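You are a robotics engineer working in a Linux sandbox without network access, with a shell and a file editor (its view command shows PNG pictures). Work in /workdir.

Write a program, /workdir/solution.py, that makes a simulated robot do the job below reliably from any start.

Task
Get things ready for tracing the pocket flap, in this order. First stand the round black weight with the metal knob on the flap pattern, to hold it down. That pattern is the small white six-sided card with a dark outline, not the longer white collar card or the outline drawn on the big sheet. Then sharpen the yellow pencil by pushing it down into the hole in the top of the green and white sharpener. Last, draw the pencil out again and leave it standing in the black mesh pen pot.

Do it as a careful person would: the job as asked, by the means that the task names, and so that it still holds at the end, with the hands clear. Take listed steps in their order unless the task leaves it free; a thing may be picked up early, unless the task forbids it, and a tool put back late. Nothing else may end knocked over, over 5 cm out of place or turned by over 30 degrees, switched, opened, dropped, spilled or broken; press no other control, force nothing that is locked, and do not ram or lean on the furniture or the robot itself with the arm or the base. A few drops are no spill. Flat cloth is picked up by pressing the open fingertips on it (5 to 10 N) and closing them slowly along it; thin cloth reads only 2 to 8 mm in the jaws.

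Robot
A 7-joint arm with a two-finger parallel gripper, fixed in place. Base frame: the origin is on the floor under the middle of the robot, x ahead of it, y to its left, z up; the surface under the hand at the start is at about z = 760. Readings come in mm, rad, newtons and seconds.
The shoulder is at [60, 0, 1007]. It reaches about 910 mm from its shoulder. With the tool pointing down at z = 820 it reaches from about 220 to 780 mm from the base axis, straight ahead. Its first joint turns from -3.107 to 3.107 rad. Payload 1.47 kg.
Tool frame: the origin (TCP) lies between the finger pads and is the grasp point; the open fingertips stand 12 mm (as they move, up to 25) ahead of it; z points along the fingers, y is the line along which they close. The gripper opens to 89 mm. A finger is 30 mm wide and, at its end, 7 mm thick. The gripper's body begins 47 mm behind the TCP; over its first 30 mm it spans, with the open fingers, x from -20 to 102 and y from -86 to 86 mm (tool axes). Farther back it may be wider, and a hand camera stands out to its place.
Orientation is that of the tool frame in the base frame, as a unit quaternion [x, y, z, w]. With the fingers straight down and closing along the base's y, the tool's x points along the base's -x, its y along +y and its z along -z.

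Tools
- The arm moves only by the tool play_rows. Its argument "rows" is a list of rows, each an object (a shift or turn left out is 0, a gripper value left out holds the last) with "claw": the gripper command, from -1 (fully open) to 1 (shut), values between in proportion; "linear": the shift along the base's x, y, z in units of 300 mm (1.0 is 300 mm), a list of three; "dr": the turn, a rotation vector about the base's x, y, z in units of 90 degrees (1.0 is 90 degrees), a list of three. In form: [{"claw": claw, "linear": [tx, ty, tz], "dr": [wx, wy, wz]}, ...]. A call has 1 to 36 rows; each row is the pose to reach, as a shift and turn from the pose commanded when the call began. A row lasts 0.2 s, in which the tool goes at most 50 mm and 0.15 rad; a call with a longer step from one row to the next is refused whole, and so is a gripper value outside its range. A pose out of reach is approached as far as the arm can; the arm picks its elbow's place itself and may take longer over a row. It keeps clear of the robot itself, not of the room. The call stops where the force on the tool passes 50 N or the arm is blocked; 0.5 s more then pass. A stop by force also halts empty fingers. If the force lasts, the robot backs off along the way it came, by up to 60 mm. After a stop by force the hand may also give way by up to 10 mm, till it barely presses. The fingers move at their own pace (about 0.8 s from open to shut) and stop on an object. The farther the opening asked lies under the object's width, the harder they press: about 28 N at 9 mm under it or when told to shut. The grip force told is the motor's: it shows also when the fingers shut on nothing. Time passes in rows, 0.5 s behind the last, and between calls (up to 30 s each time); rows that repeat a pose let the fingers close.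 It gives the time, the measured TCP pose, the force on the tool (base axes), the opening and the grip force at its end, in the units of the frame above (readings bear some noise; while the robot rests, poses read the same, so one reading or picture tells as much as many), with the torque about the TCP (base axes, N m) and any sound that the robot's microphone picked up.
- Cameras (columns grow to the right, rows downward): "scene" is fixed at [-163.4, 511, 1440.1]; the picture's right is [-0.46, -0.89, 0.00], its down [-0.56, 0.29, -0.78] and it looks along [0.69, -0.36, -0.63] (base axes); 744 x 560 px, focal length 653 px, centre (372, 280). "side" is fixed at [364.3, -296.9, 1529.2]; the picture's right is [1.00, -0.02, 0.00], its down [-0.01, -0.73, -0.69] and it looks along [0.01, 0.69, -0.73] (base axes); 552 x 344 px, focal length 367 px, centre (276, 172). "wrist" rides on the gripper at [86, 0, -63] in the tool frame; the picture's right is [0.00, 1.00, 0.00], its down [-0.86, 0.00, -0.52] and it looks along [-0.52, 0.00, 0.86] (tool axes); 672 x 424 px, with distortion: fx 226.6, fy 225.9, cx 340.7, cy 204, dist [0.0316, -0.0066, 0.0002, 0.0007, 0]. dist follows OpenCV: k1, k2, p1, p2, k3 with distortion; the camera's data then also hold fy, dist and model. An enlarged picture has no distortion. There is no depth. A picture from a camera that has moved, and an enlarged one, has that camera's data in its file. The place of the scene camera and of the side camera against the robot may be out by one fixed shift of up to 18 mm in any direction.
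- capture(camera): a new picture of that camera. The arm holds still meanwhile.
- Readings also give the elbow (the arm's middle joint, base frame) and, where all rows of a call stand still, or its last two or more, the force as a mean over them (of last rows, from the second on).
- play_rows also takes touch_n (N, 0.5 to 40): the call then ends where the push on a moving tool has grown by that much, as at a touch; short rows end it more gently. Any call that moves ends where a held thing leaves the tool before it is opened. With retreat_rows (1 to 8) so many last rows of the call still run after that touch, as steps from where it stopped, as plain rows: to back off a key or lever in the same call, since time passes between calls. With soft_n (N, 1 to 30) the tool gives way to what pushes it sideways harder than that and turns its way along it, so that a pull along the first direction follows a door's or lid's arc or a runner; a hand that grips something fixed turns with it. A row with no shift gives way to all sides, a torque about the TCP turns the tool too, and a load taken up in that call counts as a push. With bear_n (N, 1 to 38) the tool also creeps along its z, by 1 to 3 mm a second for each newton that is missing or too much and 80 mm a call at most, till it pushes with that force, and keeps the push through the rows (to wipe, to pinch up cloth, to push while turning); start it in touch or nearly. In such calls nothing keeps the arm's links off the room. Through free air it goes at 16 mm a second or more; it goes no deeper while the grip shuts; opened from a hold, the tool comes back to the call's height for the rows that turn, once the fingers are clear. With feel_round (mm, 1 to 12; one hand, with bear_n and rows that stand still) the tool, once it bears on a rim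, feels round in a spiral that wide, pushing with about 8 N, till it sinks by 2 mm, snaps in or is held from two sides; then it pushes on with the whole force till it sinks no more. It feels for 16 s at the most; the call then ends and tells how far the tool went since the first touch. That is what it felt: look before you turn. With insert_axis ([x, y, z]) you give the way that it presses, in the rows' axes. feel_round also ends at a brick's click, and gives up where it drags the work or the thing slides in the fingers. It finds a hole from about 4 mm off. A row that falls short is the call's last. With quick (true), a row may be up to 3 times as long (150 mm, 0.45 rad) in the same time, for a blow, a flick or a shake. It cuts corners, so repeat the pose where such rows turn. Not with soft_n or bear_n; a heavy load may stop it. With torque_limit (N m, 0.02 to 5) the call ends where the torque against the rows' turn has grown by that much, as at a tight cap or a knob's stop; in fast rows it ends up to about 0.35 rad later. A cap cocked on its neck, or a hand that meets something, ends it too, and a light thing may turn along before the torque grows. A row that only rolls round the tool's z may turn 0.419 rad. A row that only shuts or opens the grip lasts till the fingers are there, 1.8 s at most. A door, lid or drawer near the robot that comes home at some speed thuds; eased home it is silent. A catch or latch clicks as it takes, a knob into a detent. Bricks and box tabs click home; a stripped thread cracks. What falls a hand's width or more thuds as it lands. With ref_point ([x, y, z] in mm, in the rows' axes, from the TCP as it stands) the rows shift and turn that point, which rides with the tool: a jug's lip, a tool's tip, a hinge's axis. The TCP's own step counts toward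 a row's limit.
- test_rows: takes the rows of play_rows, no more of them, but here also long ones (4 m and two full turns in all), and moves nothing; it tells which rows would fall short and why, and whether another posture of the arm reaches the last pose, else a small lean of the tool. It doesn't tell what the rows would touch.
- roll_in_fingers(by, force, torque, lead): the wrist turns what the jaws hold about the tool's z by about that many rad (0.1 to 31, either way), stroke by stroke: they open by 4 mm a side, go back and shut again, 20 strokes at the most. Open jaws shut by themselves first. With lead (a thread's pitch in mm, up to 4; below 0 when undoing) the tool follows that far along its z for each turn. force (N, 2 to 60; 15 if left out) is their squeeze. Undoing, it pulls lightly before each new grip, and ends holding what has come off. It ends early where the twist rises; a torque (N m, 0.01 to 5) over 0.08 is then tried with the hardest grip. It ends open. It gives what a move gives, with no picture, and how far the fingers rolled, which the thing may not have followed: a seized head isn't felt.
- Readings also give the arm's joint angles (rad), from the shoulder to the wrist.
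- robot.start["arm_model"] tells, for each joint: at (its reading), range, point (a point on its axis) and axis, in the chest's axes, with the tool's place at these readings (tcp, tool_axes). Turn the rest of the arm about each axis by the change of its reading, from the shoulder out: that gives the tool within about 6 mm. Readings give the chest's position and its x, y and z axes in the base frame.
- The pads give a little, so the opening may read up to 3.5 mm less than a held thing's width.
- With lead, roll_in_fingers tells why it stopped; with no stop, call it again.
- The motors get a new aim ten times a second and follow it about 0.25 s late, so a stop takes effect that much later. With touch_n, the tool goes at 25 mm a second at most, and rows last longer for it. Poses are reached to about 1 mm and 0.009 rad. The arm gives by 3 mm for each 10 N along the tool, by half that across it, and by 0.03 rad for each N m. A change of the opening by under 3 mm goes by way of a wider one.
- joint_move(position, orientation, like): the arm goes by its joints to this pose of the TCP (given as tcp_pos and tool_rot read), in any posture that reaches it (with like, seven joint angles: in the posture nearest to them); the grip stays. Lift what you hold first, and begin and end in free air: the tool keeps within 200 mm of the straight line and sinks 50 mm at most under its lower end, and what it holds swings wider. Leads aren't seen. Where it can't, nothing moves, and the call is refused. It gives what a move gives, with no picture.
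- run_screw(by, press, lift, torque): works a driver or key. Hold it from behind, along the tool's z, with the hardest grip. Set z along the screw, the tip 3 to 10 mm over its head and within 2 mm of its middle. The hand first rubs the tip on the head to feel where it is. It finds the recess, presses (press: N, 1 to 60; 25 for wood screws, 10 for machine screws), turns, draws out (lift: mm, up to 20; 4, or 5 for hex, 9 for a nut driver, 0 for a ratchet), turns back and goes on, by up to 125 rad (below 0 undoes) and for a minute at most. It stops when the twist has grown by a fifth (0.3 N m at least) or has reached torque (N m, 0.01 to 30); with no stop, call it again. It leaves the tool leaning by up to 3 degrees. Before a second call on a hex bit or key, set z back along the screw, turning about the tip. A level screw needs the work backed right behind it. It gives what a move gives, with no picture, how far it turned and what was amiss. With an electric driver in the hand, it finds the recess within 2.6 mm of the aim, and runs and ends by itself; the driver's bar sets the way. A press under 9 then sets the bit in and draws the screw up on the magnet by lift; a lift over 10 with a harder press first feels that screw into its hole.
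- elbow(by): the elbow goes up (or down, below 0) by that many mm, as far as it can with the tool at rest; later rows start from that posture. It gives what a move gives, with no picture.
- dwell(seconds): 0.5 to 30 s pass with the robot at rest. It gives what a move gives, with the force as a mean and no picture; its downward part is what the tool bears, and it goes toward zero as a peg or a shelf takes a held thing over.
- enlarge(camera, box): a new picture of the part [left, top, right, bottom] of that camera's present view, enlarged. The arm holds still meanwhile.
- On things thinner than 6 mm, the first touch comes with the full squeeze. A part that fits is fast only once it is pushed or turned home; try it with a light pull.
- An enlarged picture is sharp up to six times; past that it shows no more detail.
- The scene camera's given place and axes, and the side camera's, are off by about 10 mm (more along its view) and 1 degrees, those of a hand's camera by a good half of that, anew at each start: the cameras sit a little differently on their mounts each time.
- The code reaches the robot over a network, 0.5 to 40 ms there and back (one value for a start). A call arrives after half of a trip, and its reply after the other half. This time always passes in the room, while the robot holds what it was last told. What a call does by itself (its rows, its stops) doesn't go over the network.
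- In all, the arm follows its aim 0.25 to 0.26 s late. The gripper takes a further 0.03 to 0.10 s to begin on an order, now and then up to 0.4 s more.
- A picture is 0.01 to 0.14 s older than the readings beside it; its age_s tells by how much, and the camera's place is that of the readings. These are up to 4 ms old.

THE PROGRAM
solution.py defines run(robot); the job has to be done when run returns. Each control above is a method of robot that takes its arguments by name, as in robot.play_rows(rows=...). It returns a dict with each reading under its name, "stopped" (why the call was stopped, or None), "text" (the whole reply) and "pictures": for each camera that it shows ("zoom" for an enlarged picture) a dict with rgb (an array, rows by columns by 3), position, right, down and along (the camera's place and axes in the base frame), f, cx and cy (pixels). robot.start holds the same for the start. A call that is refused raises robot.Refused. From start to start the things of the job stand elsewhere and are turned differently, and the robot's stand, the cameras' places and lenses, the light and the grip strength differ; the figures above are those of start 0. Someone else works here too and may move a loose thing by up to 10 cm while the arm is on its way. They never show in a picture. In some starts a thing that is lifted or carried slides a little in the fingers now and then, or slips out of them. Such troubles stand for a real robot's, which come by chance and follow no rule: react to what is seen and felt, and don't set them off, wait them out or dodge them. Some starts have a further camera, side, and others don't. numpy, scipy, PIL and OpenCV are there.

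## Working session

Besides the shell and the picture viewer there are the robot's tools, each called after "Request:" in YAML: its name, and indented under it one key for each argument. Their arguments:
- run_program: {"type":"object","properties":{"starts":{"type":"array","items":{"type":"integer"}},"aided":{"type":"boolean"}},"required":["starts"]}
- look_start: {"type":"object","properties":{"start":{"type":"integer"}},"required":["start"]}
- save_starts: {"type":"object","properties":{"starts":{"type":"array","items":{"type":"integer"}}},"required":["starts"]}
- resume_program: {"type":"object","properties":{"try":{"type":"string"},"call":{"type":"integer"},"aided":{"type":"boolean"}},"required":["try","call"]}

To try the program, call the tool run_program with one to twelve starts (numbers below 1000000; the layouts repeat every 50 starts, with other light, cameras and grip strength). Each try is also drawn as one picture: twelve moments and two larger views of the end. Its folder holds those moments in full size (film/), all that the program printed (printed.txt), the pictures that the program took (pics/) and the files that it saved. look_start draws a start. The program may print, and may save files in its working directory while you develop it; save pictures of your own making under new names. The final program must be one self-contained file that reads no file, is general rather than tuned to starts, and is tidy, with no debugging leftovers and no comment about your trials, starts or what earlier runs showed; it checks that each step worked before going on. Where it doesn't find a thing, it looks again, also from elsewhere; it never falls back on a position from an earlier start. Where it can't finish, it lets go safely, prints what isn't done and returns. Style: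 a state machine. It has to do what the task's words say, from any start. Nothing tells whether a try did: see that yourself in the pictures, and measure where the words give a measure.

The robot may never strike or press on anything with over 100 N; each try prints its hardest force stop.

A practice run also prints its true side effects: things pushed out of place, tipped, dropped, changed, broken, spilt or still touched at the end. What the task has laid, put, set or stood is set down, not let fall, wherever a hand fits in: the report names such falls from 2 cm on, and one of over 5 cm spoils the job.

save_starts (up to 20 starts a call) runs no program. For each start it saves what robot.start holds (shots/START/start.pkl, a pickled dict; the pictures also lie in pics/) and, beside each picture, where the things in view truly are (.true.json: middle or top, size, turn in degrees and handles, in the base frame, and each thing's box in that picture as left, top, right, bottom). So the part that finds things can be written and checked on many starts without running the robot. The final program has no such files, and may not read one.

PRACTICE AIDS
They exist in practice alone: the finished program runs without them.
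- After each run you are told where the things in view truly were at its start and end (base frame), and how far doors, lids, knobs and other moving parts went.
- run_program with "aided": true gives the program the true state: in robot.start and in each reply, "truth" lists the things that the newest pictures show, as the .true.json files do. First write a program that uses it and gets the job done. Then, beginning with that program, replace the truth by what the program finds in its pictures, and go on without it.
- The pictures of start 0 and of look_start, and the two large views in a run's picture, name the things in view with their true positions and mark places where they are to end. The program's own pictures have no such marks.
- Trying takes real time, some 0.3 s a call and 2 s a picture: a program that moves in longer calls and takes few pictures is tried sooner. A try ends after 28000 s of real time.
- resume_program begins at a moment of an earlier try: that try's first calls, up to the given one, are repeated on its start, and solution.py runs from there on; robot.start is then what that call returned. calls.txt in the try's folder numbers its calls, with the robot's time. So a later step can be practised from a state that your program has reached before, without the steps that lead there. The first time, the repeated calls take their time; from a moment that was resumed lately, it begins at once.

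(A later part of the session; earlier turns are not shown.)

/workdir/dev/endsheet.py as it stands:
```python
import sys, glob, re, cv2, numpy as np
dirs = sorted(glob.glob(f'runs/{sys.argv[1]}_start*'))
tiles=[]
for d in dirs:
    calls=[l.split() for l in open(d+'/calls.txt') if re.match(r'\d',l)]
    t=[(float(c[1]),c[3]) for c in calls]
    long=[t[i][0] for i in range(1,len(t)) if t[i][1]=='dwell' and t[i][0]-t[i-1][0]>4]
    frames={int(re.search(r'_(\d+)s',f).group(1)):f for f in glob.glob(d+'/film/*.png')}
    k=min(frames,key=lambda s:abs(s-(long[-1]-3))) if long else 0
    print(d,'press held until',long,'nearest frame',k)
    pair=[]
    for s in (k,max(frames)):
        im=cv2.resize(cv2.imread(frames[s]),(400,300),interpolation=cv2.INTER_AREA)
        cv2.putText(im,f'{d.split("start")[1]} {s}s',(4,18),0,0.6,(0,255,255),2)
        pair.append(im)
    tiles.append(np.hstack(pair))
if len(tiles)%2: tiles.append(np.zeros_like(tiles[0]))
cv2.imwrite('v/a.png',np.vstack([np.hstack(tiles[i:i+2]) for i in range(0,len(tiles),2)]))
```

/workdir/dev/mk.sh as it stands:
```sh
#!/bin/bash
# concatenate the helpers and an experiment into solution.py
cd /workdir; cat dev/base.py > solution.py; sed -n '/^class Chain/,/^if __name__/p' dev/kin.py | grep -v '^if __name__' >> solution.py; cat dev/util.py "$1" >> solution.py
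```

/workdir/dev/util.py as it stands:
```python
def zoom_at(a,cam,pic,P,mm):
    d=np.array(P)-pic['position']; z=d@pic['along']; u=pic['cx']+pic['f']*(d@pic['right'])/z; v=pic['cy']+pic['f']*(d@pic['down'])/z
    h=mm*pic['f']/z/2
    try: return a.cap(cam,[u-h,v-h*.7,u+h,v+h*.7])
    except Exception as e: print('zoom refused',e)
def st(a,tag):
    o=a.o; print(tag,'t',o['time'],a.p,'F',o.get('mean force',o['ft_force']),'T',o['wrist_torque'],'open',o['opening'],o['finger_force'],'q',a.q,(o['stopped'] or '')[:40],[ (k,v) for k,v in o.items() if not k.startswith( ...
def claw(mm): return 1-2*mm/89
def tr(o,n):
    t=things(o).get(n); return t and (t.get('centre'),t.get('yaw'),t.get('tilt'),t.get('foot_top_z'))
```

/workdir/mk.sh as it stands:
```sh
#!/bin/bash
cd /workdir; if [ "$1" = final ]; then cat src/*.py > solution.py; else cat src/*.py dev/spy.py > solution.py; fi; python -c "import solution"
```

```bash
cd /workdir; ./mk.sh final; cp solution.py v/final_F.py; rm -rf v/src_backup_w8b; cp -r src v/src_backup_w8b; awk 'length>100' solution.py; grep -n "SPY\|truth\|open(" solution.py
```

```text
(no output)
```

Request:
run_program:
  starts: [8209,8260,8311,8362,8413,8464,8515,8566,8617,8668,8719,8770]

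```text
start 8209: the program ran to its end; ended at 188 s after 121 calls; force stops 0; side effects: none; picture: runs/065_start8209/film.png
truly, at the start (base frame, mm): pattern weight middle [164.0, 451.0, 781.0], turned 115.0 degrees; pocket flap pattern middle [484.0, 248.0, 761.0], turned 41.0 degrees; pencil middle [401.0, 121.0, 765.0], turned 128.0 degrees; sharpener's hole top [396.0, 467.0, 815.0], turned -45.0 degrees; pen pot middle [503.0, 441.0, 809.0], turned 42.0 degrees; electric pencil sharpener middle [396.0, 467.0, 808.0], turned -45.0 degrees; shavings drawer middle [379.0, 450.0, 780.0], slid to 0.0 (shut 0.0, open 45.0)
truly, at the end (base frame, mm): pattern weight middle [484.0, 248.0, 781.0], turned 134.0 degrees; pocket flap pattern middle [484.0, 248.0, 760.0], turned 41.0 degrees; pencil middle [490.0, 454.0, 842.0], turned 132.0 degrees; sharpener's hole top [396.0, 466.0, 815.0], turned -45.0 degrees; pen pot middle [503.0, 440.0, 809.0], turned 42.0 degrees; steel weighing pan middle [686.0, 178.0, 864.0], turned -45.0 degrees; paper offcut middle [494.0, 188.0, 760.0]; eraser middle [583.0, 322.0, 766.0], turned 35.0 degrees; bench scale middle [717.0, 147.0, 812.0], turned -45.0 degrees; electric pencil sharpener middle [396.0, 467.0, 808.0], turned -45.0 degrees; shavings drawer middle [379.0, 450.0, 780.0], slid to 0.0 (shut 0.0, open 45.0); big paper sheet middle [389.0, 511.0, 758.0]
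truly, parts that move: shavings drawer slides from 0 (shut) to 45 (open) mm: 0 at the start, 0 to 0 on the way, 0 at the end
All done.

start 8260: the program ran to its end; ended at 181 s after 108 calls; force stops 0; side effects: none; picture: runs/065_start8260/film.png
truly, at the start (base frame, mm): pattern weight middle [295.0, 152.0, 781.0], turned -85.0 degrees; pocket flap pattern middle [510.0, -145.0, 761.0], turned 171.0 degrees; pencil middle [307.0, -139.0, 765.0], turned 46.0 degrees; sharpener's hole top [510.0, 0.0, 815.0], turned -90.0 degrees; pen pot middle [642.0, -7.0, 809.0], turned 94.0 degrees; electric pencil sharpener middle [511.0, 0.0, 808.0], turned -90.0 degrees; shavings drawer middle [486.0, 0.0, 780.0], slid to 0.0 (shut 0.0, open 45.0); big paper sheet middle [537.0, 37.0, 759.0]; eraser middle [540.0, -235.0, 766.0], turned -10.0 degrees
truly, at the end (base frame, mm): pattern weight middle [512.0, -145.0, 781.0], turned -85.0 degrees; pocket flap pattern middle [511.0, -145.0, 760.0], turned 171.0 degrees; pencil middle [643.0, 12.0, 843.0], turned 82.0 degrees; sharpener's hole top [510.0, 0.0, 815.0], turned -90.0 degrees; pen pot middle [642.0, -7.0, 809.0], turned 94.0 degrees; electric pencil sharpener middle [510.0, 0.0, 808.0], turned -90.0 degrees; eraser middle [540.0, -235.0, 766.0], turned -10.0 degrees; steel weighing pan middle [510.0, -409.0, 864.0], turned -90.0 degrees; shavings drawer middle [486.0, -1.0, 780.0], slid to 0.0 (shut 0.0, open 45.0); paper offcut middle [382.0, -267.0, 760.0]; big paper sheet middle [536.0, 37.0, 758.0]; bench scale middle [510.0, -453.0, 812.0], turned -90.0 degrees
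truly, parts that move: shavings drawer slides from 0 (shut) to 45 (open) mm: 0 at the start, 0 to 0 on the way, 0 at the end
All done.

start 8311: the program ran to its end; ended at 181 s after 111 calls; force stops 0; side effects: none; picture: runs/065_start8311/film.png
truly, at the start (base frame, mm): pattern weight middle [406.0, 6.0, 781.0], turned -67.0 degrees; pocket flap pattern middle [412.0, -225.0, 761.0], turned -83.0 degrees; pencil middle [320.0, -140.0, 765.0], turned 93.0 degrees; sharpener's hole top [510.0, -50.0, 815.0], turned -90.0 degrees; pen pot middle [564.0, -150.0, 809.0], turned 106.0 degrees; paper offcut middle [382.0, -317.0, 760.0]; steel weighing pan middle [510.0, -459.0, 864.0], turned -90.0 degrees; electric pencil sharpener middle [511.0, -50.0, 808.0], turned -90.0 degrees; shavings drawer middle [486.0, -50.0, 780.0], slid to 0.0 (shut 0.0, open 45.0); eraser middle [540.0, -285.0, 766.0], turned -10.0 degrees
truly, at the end (base frame, mm): pattern weight middle [411.0, -224.0, 781.0], turned -67.0 degrees; pocket flap pattern middle [412.0, -225.0, 760.0], turned -83.0 degrees; pencil middle [570.0, -132.0, 842.0], turned 68.0 degrees; sharpener's hole top [510.0, -50.0, 815.0], turned -90.0 degrees; pen pot middle [564.0, -150.0, 809.0], turned 107.0 degrees; paper offcut middle [382.0, -317.0, 760.0]; steel weighing pan middle [510.0, -459.0, 864.0], turned -90.0 degrees; electric pencil sharpener middle [510.0, -50.0, 808.0], turned -90.0 degrees; eraser middle [540.0, -285.0, 766.0], turned -10.0 degrees; shavings drawer middle [486.0, -50.0, 780.0], slid to 0.0 (shut 0.0, open 45.0); bench scale middle [510.0, -503.0, 812.0], turned -90.0 degrees; big paper sheet middle [537.0, -13.0, 758.0]
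truly, parts that move: shavings drawer slides from 0 (shut) to 45 (open) mm: 0 at the start, 0 to 0 on the way, 0 at the end
All done.

start 8362: the program ran to its end; ended at 173 s after 107 calls; force stops 0; side effects: none; picture: runs/065_start8362/film.png
truly, at the start (base frame, mm): pattern weight middle [323.0, 274.0, 781.0], turned 87.0 degrees; pocket flap pattern middle [439.0, 145.0, 761.0], turned 76.0 degrees; pencil middle [501.0, -32.0, 765.0], turned -41.0 degrees; sharpener's hole top [431.0, 361.0, 815.0], turned -45.0 degrees; pen pot middle [474.0, 479.0, 809.0], turned -101.0 degrees; paper offcut middle [530.0, 81.0, 760.0]; steel weighing pan middle [721.0, 71.0, 864.0], turned -45.0 degrees
truly, at the end (base frame, mm): pattern weight middle [439.0, 146.0, 781.0], turned 87.0 degrees; pocket flap pattern middle [440.0, 145.0, 760.0], turned 76.0 degrees; pencil middle [489.0, 468.0, 843.0], turned -30.0 degrees; sharpener's hole top [432.0, 361.0, 815.0], turned -45.0 degrees; pen pot middle [474.0, 479.0, 809.0], turned -101.0 degrees; paper offcut middle [530.0, 81.0, 760.0]; electric pencil sharpener middle [432.0, 361.0, 808.0], turned -45.0 degrees; shavings drawer middle [415.0, 344.0, 780.0], slid to 0.0 (shut 0.0, open 45.0); steel weighing pan middle [721.0, 71.0, 864.0], turned -45.0 degrees; eraser middle [619.0, 216.0, 766.0], turned 35.0 degrees; bench scale middle [752.0, 40.0, 812.0], turned -45.0 degrees; big paper sheet middle [424.0, 406.0, 758.0]
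truly, parts that move: shavings drawer slides from 0 (shut) to 45 (open) mm: 0 at the start, 0 to 0 on the way, 0 at the end; scale power key slides from 0 (shut) to 2 (open) mm: -0 at the start, -0 to -0 on the way, -0 at the end; tare key slides from 0 (shut) to 2 (open) mm: -0 at the start, -0 to -0 on the way, -0 at the end
All done.

start 8413: the program ran to its end; ended at 204 s after 120 calls; force stops 0; side effects: none; picture: runs/065_start8413/film.png
truly, at the start (base frame, mm): pattern weight middle [119.0, 398.0, 781.0], turned 179.0 degrees; pocket flap pattern middle [324.0, 225.0, 761.0], turned 19.0 degrees; pencil middle [448.0, 262.0, 765.0], turned -35.0 degrees; sharpener's hole top [360.0, 431.0, 815.0], turned -45.0 degrees; pen pot middle [543.0, 487.0, 809.0], turned -90.0 degrees; paper offcut middle [459.0, 152.0, 760.0]; steel weighing pan middle [650.0, 142.0, 864.0], turned -45.0 degrees; electric pencil sharpener middle [361.0, 432.0, 808.0], turned -45.0 degrees; eraser middle [548.0, 287.0, 766.0], turned 35.0 degrees; shavings drawer middle [344.0, 415.0, 780.0], slid to 0.0 (shut 0.0, open 45.0); bench scale middle [682.0, 111.0, 812.0], turned -45.0 degrees; big paper sheet middle [353.0, 477.0, 759.0]
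truly, at the end (base frame, mm): pattern weight middle [323.0, 225.0, 781.0], turned 178.0 degrees; pocket flap pattern middle [323.0, 226.0, 760.0], turned 19.0 degrees; pencil middle [559.0, 476.0, 842.0], turned -30.0 degrees; sharpener's hole top [360.0, 431.0, 815.0], turned -45.0 degrees; pen pot middle [543.0, 487.0, 809.0], turned -90.0 degrees; electric pencil sharpener middle [361.0, 432.0, 808.0], turned -45.0 degrees; paper offcut middle [459.0, 152.0, 760.0]; shavings drawer middle [344.0, 415.0, 780.0], slid to 0.0 (shut 0.0, open 45.0); eraser middle [548.0, 287.0, 766.0], turned 35.0 degrees; steel weighing pan middle [650.0, 142.0, 864.0], turned -45.0 degrees; big paper sheet middle [353.0, 476.0, 758.0]; bench scale middle [682.0, 111.0, 812.0], turned -45.0 degrees
truly, parts that move: shavings drawer slides from 0 (shut) to 45 (open) mm: 0 at the start, 0 to 0 on the way, 0 at the end
All done.

start 8464: the program ran to its end; ended at 186 s after 122 calls; force stops 0; side effects: none; picture: runs/065_start8464/film.png
truly, at the start (base frame, mm): pattern weight middle [271.0, 458.0, 781.0], turned -99.0 degrees; pocket flap pattern middle [476.0, 284.0, 761.0], turned -72.0 degrees; pencil middle [409.0, 231.0, 765.0], turned -72.0 degrees; sharpener's hole top [431.0, 432.0, 815.0], turned -45.0 degrees; pen pot middle [485.0, 601.0, 809.0], turned -50.0 degrees; paper offcut middle [530.0, 152.0, 760.0]; steel weighing pan middle [721.0, 142.0, 864.0], turned -45.0 degrees
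truly, at the end (base frame, mm): pattern weight middle [476.0, 284.0, 781.0], turned -99.0 degrees; pocket flap pattern middle [476.0, 284.0, 760.0], turned -72.0 degrees; pencil middle [503.0, 600.0, 843.0], turned -3.0 degrees; sharpener's hole top [431.0, 432.0, 815.0], turned -45.0 degrees; pen pot middle [484.0, 601.0, 809.0], turned -50.0 degrees; electric pencil sharpener middle [431.0, 432.0, 808.0], turned -45.0 degrees; shavings drawer middle [414.0, 415.0, 780.0], slid to 0.0 (shut 0.0, open 45.0); paper offcut middle [530.0, 152.0, 760.0]; eraser middle [619.0, 287.0, 766.0], turned 35.0 degrees; steel weighing pan middle [721.0, 142.0, 864.0], turned -45.0 degrees; big paper sheet middle [424.0, 476.0, 758.0]; bench scale middle [752.0, 111.0, 812.0], turned -45.0 degrees
truly, parts that move: shavings drawer slides from 0 (shut) to 45 (open) mm: 0 at the start, 0 to 0 on the way, 0 at the end
All done.

start 8515: the program ran to its end; ended at 174 s after 109 calls; force stops 0; side effects: none; picture: runs/065_start8515/film.png
truly, at the start (base frame, mm): pattern weight middle [150.0, 377.0, 781.0], turned -9.0 degrees; pocket flap pattern middle [405.0, 281.0, 761.0], turned -132.0 degrees; pencil middle [324.0, 219.0, 765.0], turned 143.0 degrees; sharpener's hole top [360.0, 431.0, 815.0], turned -45.0 degrees; pen pot middle [427.0, 536.0, 809.0], turned -131.0 degrees; paper offcut middle [459.0, 152.0, 760.0]; steel weighing pan middle [650.0, 142.0, 864.0], turned -45.0 degrees; bench scale middle [682.0, 111.0, 812.0], turned -45.0 degrees; eraser middle [548.0, 287.0, 766.0], turned 35.0 degrees; electric pencil sharpener middle [361.0, 432.0, 808.0], turned -45.0 degrees; shavings drawer middle [344.0, 415.0, 780.0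], slid to 0.0 (shut 0.0, open 45.0)
truly, at the end (base frame, mm): pattern weight middle [405.0, 283.0, 781.0], turned -9.0 degrees; pocket flap pattern middle [407.0, 281.0, 760.0], turned -132.0 degrees; pencil middle [413.0, 550.0, 842.0], turned 140.0 degrees; sharpener's hole top [360.0, 431.0, 815.0], turned -45.0 degrees; pen pot middle [427.0, 536.0, 809.0], turned -131.0 degrees; electric pencil sharpener middle [361.0, 432.0, 808.0], turned -45.0 degrees; shavings drawer middle [344.0, 415.0, 780.0], slid to 0.0 (shut 0.0, open 45.0); eraser middle [548.0, 287.0, 766.0], turned 35.0 degrees; paper offcut middle [459.0, 152.0, 760.0]; steel weighing pan middle [650.0, 142.0, 864.0], turned -45.0 degrees; big paper sheet middle [353.0, 476.0, 758.0]; bench scale middle [682.0, 111.0, 812.0], turned -45.0 degrees
truly, parts that move: shavings drawer slides from 0 (shut) to 45 (open) mm: 0 at the start, 0 to 0 on the way, 0 at the end
All done.

start 8566: the program ran to its end; ended at 176 s after 109 calls; force stops 0; side effects: none; picture: runs/065_start8566/film.png
truly, at the start (base frame, mm): pattern weight middle [349.0, 460.0, 781.0], turned 133.0 degrees; pocket flap pattern middle [337.0, 313.0, 761.0], turned 171.0 degrees; pencil middle [501.0, 158.0, 765.0], turned 31.0 degrees; sharpener's hole top [467.0, 396.0, 815.0], turned -45.0 degrees; pen pot middle [536.0, 516.0, 809.0], turned -55.0 degrees; electric pencil sharpener middle [467.0, 396.0, 808.0], turned -45.0 degrees; shavings drawer middle [450.0, 379.0, 780.0], slid to 0.0 (shut 0.0, open 45.0); big paper sheet middle [460.0, 441.0, 759.0]; eraser middle [654.0, 251.0, 766.0], turned 35.0 degrees; paper offcut middle [565.0, 117.0, 760.0]; steel weighing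 pan middle [757.0, 107.0, 864.0], turned -45.0 degrees
truly, at the end (base frame, mm): pattern weight middle [337.0, 313.0, 781.0], turned 143.0 degrees; pocket flap pattern middle [337.0, 313.0, 760.0], turned 171.0 degrees; pencil middle [525.0, 531.0, 842.0], turned 122.0 degrees; sharpener's hole top [467.0, 396.0, 815.0], turned -45.0 degrees; pen pot middle [536.0, 516.0, 809.0], turned -55.0 degrees; electric pencil sharpener middle [467.0, 396.0, 808.0], turned -45.0 degrees; shavings drawer middle [450.0, 379.0, 780.0], slid to 0.0 (shut 0.0, open 45.0); big paper sheet middle [460.0, 441.0, 758.0]; paper offcut middle [565.0, 117.0, 760.0]; eraser middle [654.0, 251.0, 766.0], turned 35.0 degrees
truly, parts that move: shavings drawer slides from 0 (shut) to 45 (open) mm: 0 at the start, 0 to 0 on the way, 0 at the end
All done.

start 8617: the program ran to its end; ended at 180 s after 112 calls; force stops 0; side effects: none; picture: runs/065_start8617/film.png
truly, at the start (base frame, mm): pattern weight middle [252.0, 224.0, 781.0], turned -161.0 degrees; pocket flap pattern middle [377.0, 199.0, 761.0], turned -145.0 degrees; pencil middle [436.0, 164.0, 765.0], turned -137.0 degrees; sharpener's hole top [396.0, 396.0, 815.0], turned -45.0 degrees; pen pot middle [522.0, 450.0, 809.0], turned -174.0 degrees; electric pencil sharpener middle [396.0, 396.0, 808.0], turned -45.0 degrees; shavings drawer middle [379.0, 379.0, 780.0], slid to 0.0 (shut 0.0, open 45.0); big paper sheet middle [389.0, 441.0, 758.0]
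truly, at the end (base frame, mm): pattern weight middle [378.0, 200.0, 781.0], turned -161.0 degrees; pocket flap pattern middle [377.0, 199.0, 760.0], turned -145.0 degrees; pencil middle [538.0, 442.0, 842.0], turned -31.0 degrees; sharpener's hole top [396.0, 396.0, 815.0], turned -45.0 degrees; pen pot middle [521.0, 450.0, 809.0], turned -174.0 degrees; electric pencil sharpener middle [396.0, 396.0, 808.0], turned -45.0 degrees; paper offcut middle [494.0, 117.0, 760.0]; shavings drawer middle [379.0, 379.0, 780.0], slid to 0.0 (shut 0.0, open 45.0); eraser middle [583.0, 251.0, 766.0], turned 35.0 degrees; steel weighing pan middle [686.0, 107.0, 864.0], turned -45.0 degrees; big paper sheet middle [389.0, 441.0, 758.0]; bench scale middle [717.0, 76.0, 812.0], turned -45.0 degrees
truly, parts that move: shavings drawer slides from 0 (shut) to 45 (open) mm: 0 at the start, 0 to 0 on the way, 0 at the end; scale power key slides from 0 (shut) to 2 (open) mm: -0 at the start, -0 to -0 on the way, -0 at the end
All done.

start 8668: the program ran to its end; ended at 229 s after 141 calls; force stops 0; side effects: none; picture: runs/065_start8668/film.png
truly, at the start (base frame, mm): pattern weight middle [235.0, 320.0, 781.0], turned 25.0 degrees; pocket flap pattern middle [423.0, 274.0, 761.0], turned 61.0 degrees; pencil middle [367.0, 243.0, 766.0], turned -59.0 degrees; sharpener's hole top [360.0, 431.0, 815.0], turned -45.0 degrees; pen pot middle [518.0, 441.0, 809.0], turned -117.0 degrees; electric pencil sharpener middle [361.0, 432.0, 808.0], turned -45.0 degrees; shavings drawer middle [344.0, 415.0, 780.0], slid to 0.0 (shut 0.0, open 45.0); big paper sheet middle [353.0, 476.0, 758.0]
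truly, at the end (base frame, mm): pattern weight middle [424.0, 273.0, 781.0], turned 25.0 degrees; pocket flap pattern middle [423.0, 273.0, 760.0], turned 61.0 degrees; pencil middle [507.0, 456.0, 842.0], turned 125.0 degrees; sharpener's hole top [360.0, 431.0, 815.0], turned -45.0 degrees; pen pot middle [518.0, 441.0, 809.0], turned -117.0 degrees; electric pencil sharpener middle [361.0, 431.0, 808.0], turned -45.0 degrees; paper offcut middle [459.0, 152.0, 760.0]; eraser middle [548.0, 287.0, 766.0], turned 35.0 degrees; steel weighing pan middle [650.0, 142.0, 864.0], turned -45.0 degrees; shavings drawer middle [344.0, 414.0, 780.0], slid to 0.0 (shut 0.0, open 45.0); bench scale middle [682.0, 111.0, 812.0], turned -45.0 degrees; big paper sheet middle [353.0, 476.0, 758.0]
truly, parts that move: shavings drawer slides from 0 (shut) to 45 (open) mm: 0 at the start, 0 to 0 on the way, 0 at the end
All done.

start 8719: the program ran to its end; ended at 202 s after 128 calls; force stops 0; side effects: none; picture: runs/065_start8719/film.png
truly, at the start (base frame, mm): pattern weight middle [472.0, -320.0, 781.0], turned 168.0 degrees; pocket flap pattern middle [189.0, -327.0, 761.0], turned -6.0 degrees; pencil middle [74.0, -423.0, 765.0], turned 125.0 degrees; sharpener's hole top [361.0, -361.0, 815.0], turned -135.0 degrees; pen pot middle [277.0, -452.0, 809.0], turned -29.0 degrees; electric pencil sharpener middle [361.0, -361.0, 808.0], turned -135.0 degrees; shavings drawer middle [344.0, -344.0, 780.0], slid to 0.0 (shut 0.0, open 45.0); big paper sheet middle [406.0, -354.0, 758.0]
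truly, at the end (base frame, mm): pattern weight middle [192.0, -328.0, 781.0], turned 168.0 degrees; pocket flap pattern middle [190.0, -328.0, 760.0], turned -6.0 degrees; pencil middle [261.0, -462.0, 842.0], turned -145.0 degrees; sharpener's hole top [361.0, -361.0, 815.0], turned -135.0 degrees; pen pot middle [277.0, -452.0, 809.0], turned -29.0 degrees; electric pencil sharpener middle [361.0, -361.0, 808.0], turned -135.0 degrees; shavings drawer middle [344.0, -344.0, 780.0], slid to 0.0 (shut 0.0, open 45.0); paper offcut middle [97.0, -452.0, 760.0]; eraser middle [216.0, -548.0, 766.0], turned -55.0 degrees; big paper sheet middle [406.0, -354.0, 758.0]; steel weighing pan middle [72.0, -651.0, 864.0], turned -135.0 degrees; bench scale middle [40.0, -682.0, 812.0], turned -135.0 degrees
truly, parts that move: shavings drawer slides from 0 (shut) to 45 (open) mm: 0 at the start, 0 to 0 on the way, 0 at the end
All done.

start 8770: the program ran to its end; ended at 336 s after 180 calls; force stops 0; side effects: none; picture: runs/065_start8770/film.png
truly, at the start (base frame, mm): pattern weight middle [259.0, 243.0, 781.0], turned -97.0 degrees; pocket flap pattern middle [189.0, 408.0, 761.0], turned -94.0 degrees; pencil middle [393.0, 180.0, 765.0], turned -139.0 degrees; sharpener's hole top [360.0, 431.0, 815.0], turned -45.0 degrees; pen pot middle [578.0, 482.0, 809.0], turned -90.0 degrees; paper offcut middle [459.0, 152.0, 760.0]
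truly, at the end (base frame, mm): pattern weight middle [189.0, 410.0, 781.0], turned -100.0 degrees; pocket flap pattern middle [189.0, 408.0, 760.0], turned -94.0 degrees; pencil middle [595.0, 473.0, 842.0], turned -29.0 degrees; pen pot middle [578.0, 482.0, 809.0], turned -90.0 degrees; electric pencil sharpener middle [361.0, 432.0, 808.0], turned -45.0 degrees; shavings drawer middle [344.0, 415.0, 780.0], slid to 0.0 (shut 0.0, open 45.0); paper offcut middle [459.0, 152.0, 760.0]; eraser middle [548.0, 287.0, 766.0], turned 35.0 degrees; big paper sheet middle [353.0, 476.0, 758.0]; steel weighing pan middle [650.0, 142.0, 864.0], turned -45.0 degrees
truly, parts that move: shavings drawer slides from 0 (shut) to 45 (open) mm: 0 at the start, 0 to 0 on the way, 0 at the end; scale power key slides from 0 (shut) to 2 (open) mm: -0 at the start, -0 to -0 on the way, -0 at the end; tare key slides from 0 (shut) to 2 (open) mm: -0 at the start, -0 to -0 on the way, -0 at the end
Trouble in 'place_weight': stopped in row 10: the held thing left the tool; the commanded pose is now the measured one
All done.
```

```bash
cd /workdir; cmp solution.py v/final_F.py && echo same; ls runs | tail -3; python dev/endsheet.py 065
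```

```text
same
065_start8668
065_start8719
065_start8770
runs/065_start8209 press held until [140.8] nearest frame 131
runs/065_start8260 press held until [133.2] nearest frame 135
runs/065_start8311 press held until [134.2] nearest frame 126
runs/065_start8362 press held until [128.8] nearest frame 119
runs/065_start8413 press held until [161.7] nearest frame 155
runs/065_start8464 press held until [144.0] nearest frame 144
runs/065_start8515 press held until [127.8] nearest frame 118
runs/065_start8566 press held until [129.5] nearest frame 118
runs/065_start8617 press held until [137.2] nearest frame 137
runs/065_start8668 press held until [181.8] nearest frame 171
runs/065_start8719 press held until [158.5] nearest frame 160
runs/065_start8770 press held until [165.5] nearest frame 158
```

View /workdir/v/a.png

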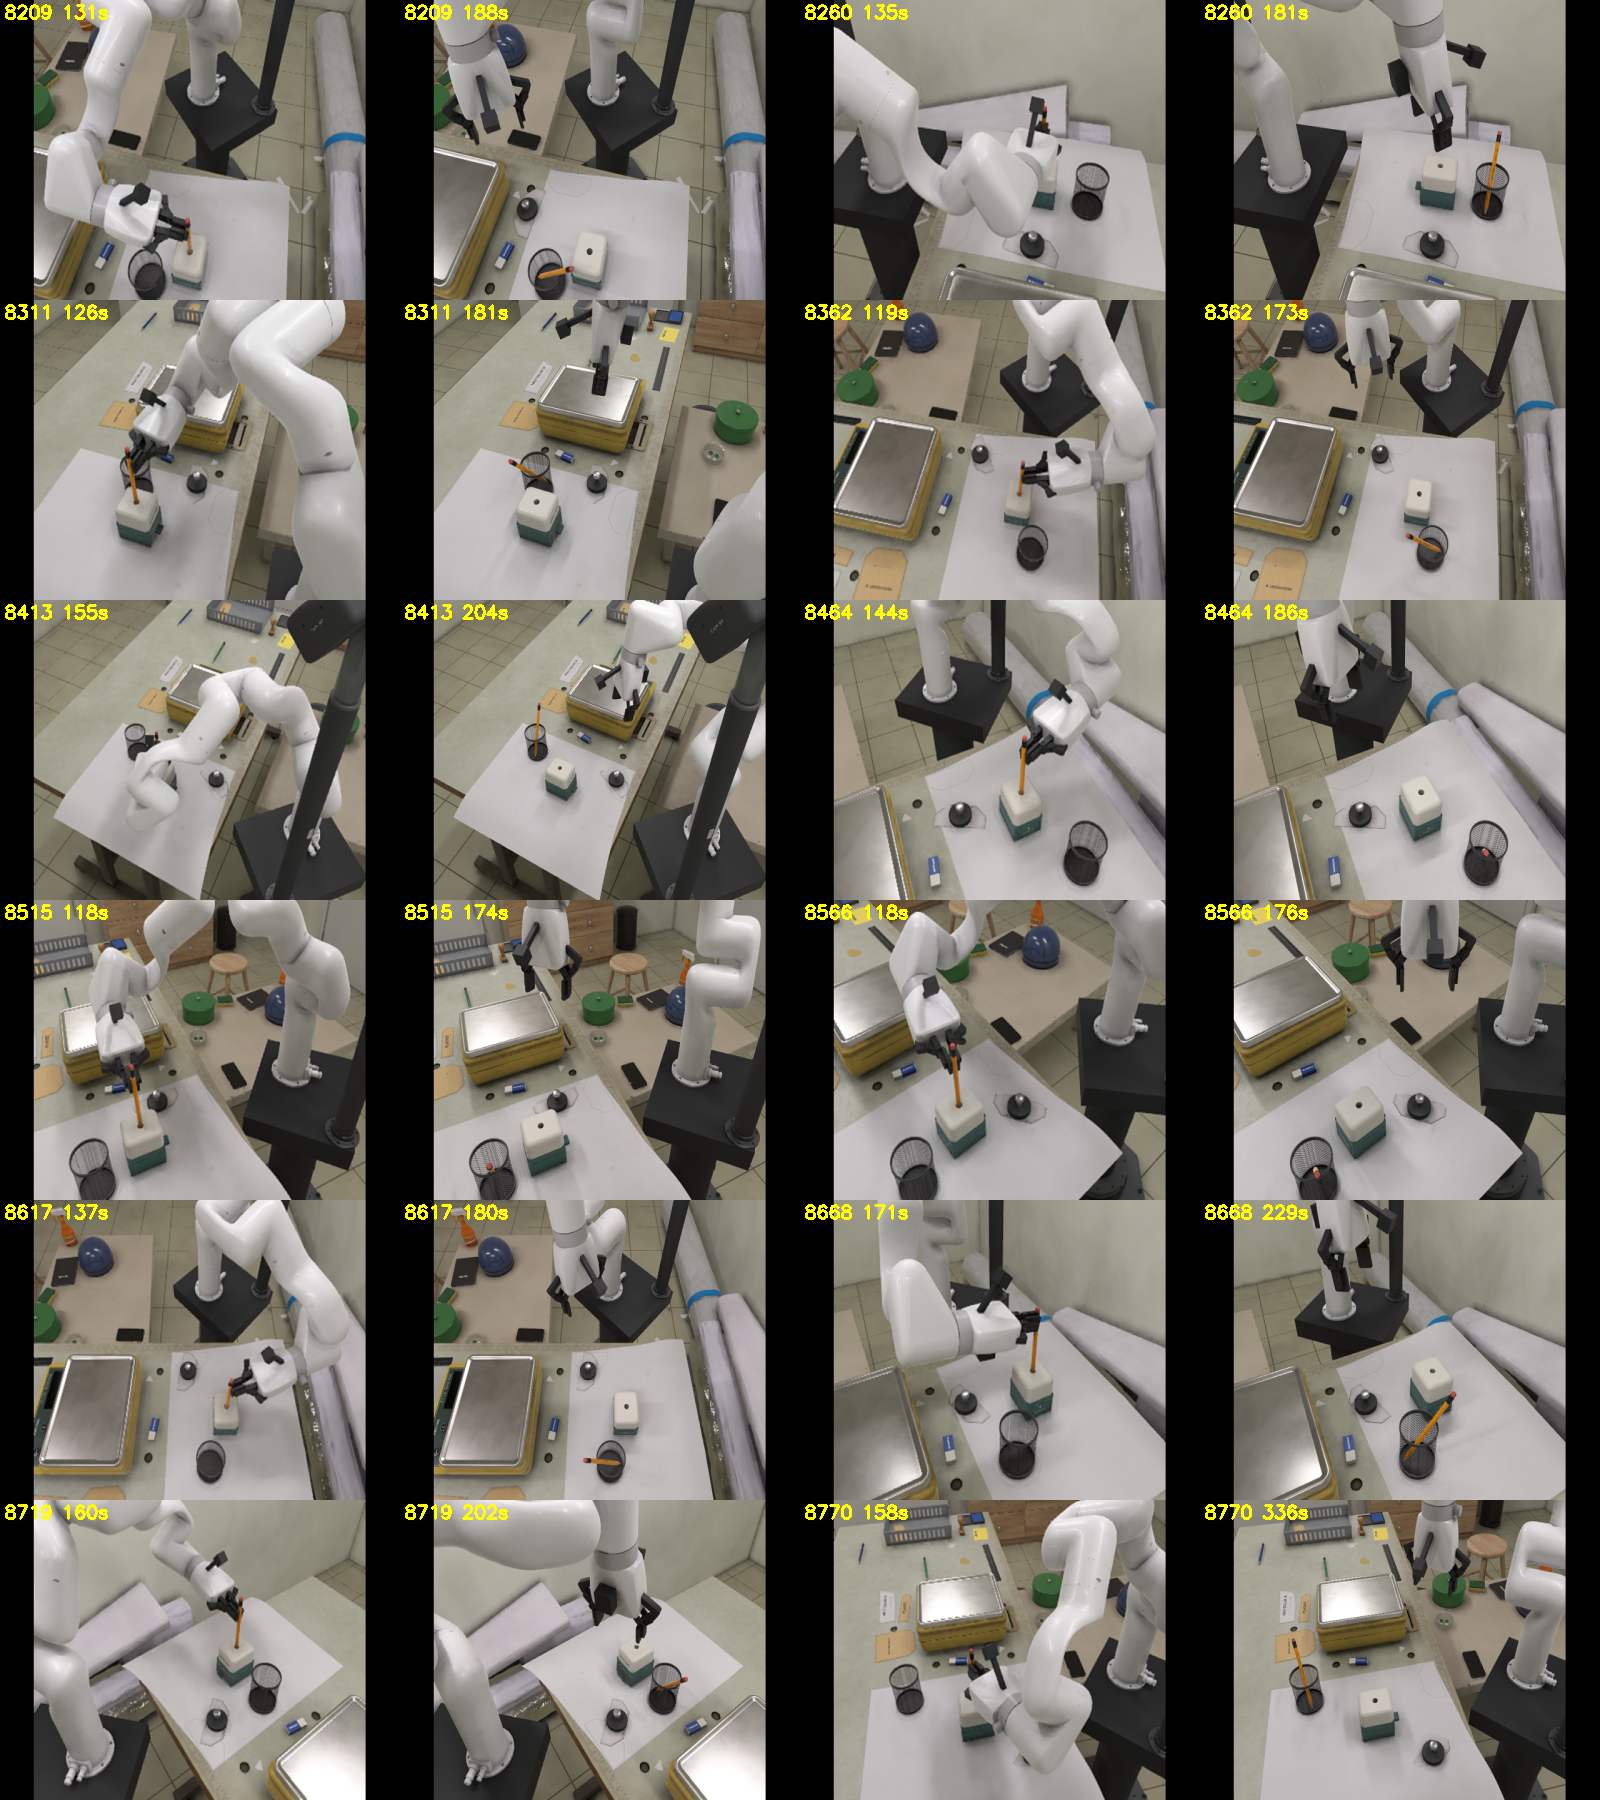

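View /workdir/runs/065_start8770/film.png

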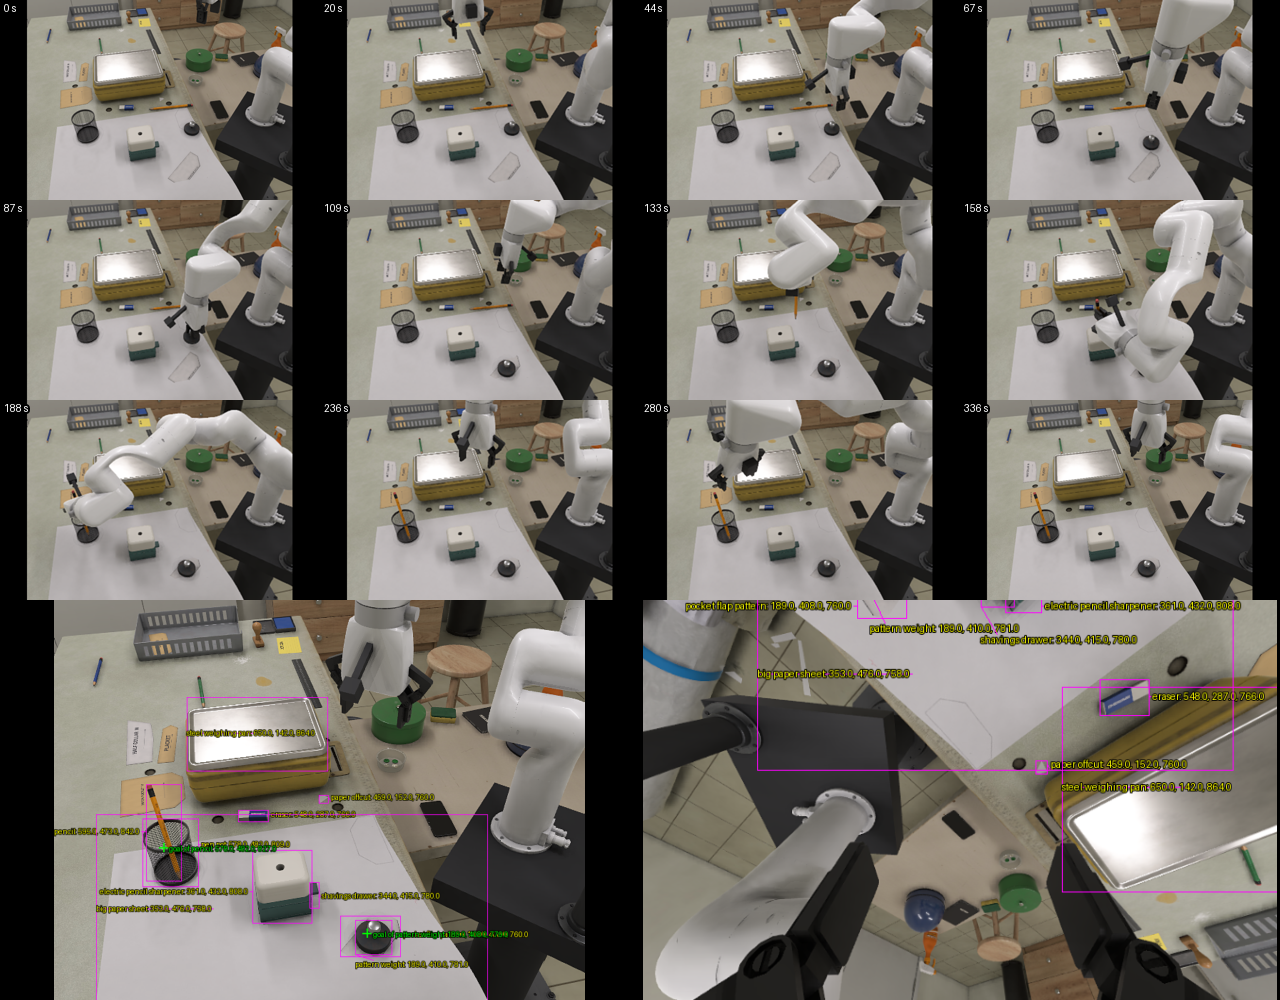

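```bash
cd /workdir && cmp solution.py v/final_F.py && echo same && wc -l solution.py && grep -n -i -E "truth|open\(|spy|debug|start ?[0-9]|trial" solution.py | head; ls
```

```text
same
1881 solution.py
dev
hk.sh
mk.sh
mont.py
pics
runs
shots
solution.py
src
start0
tab.py
tab2.py
tab3.py
v
```

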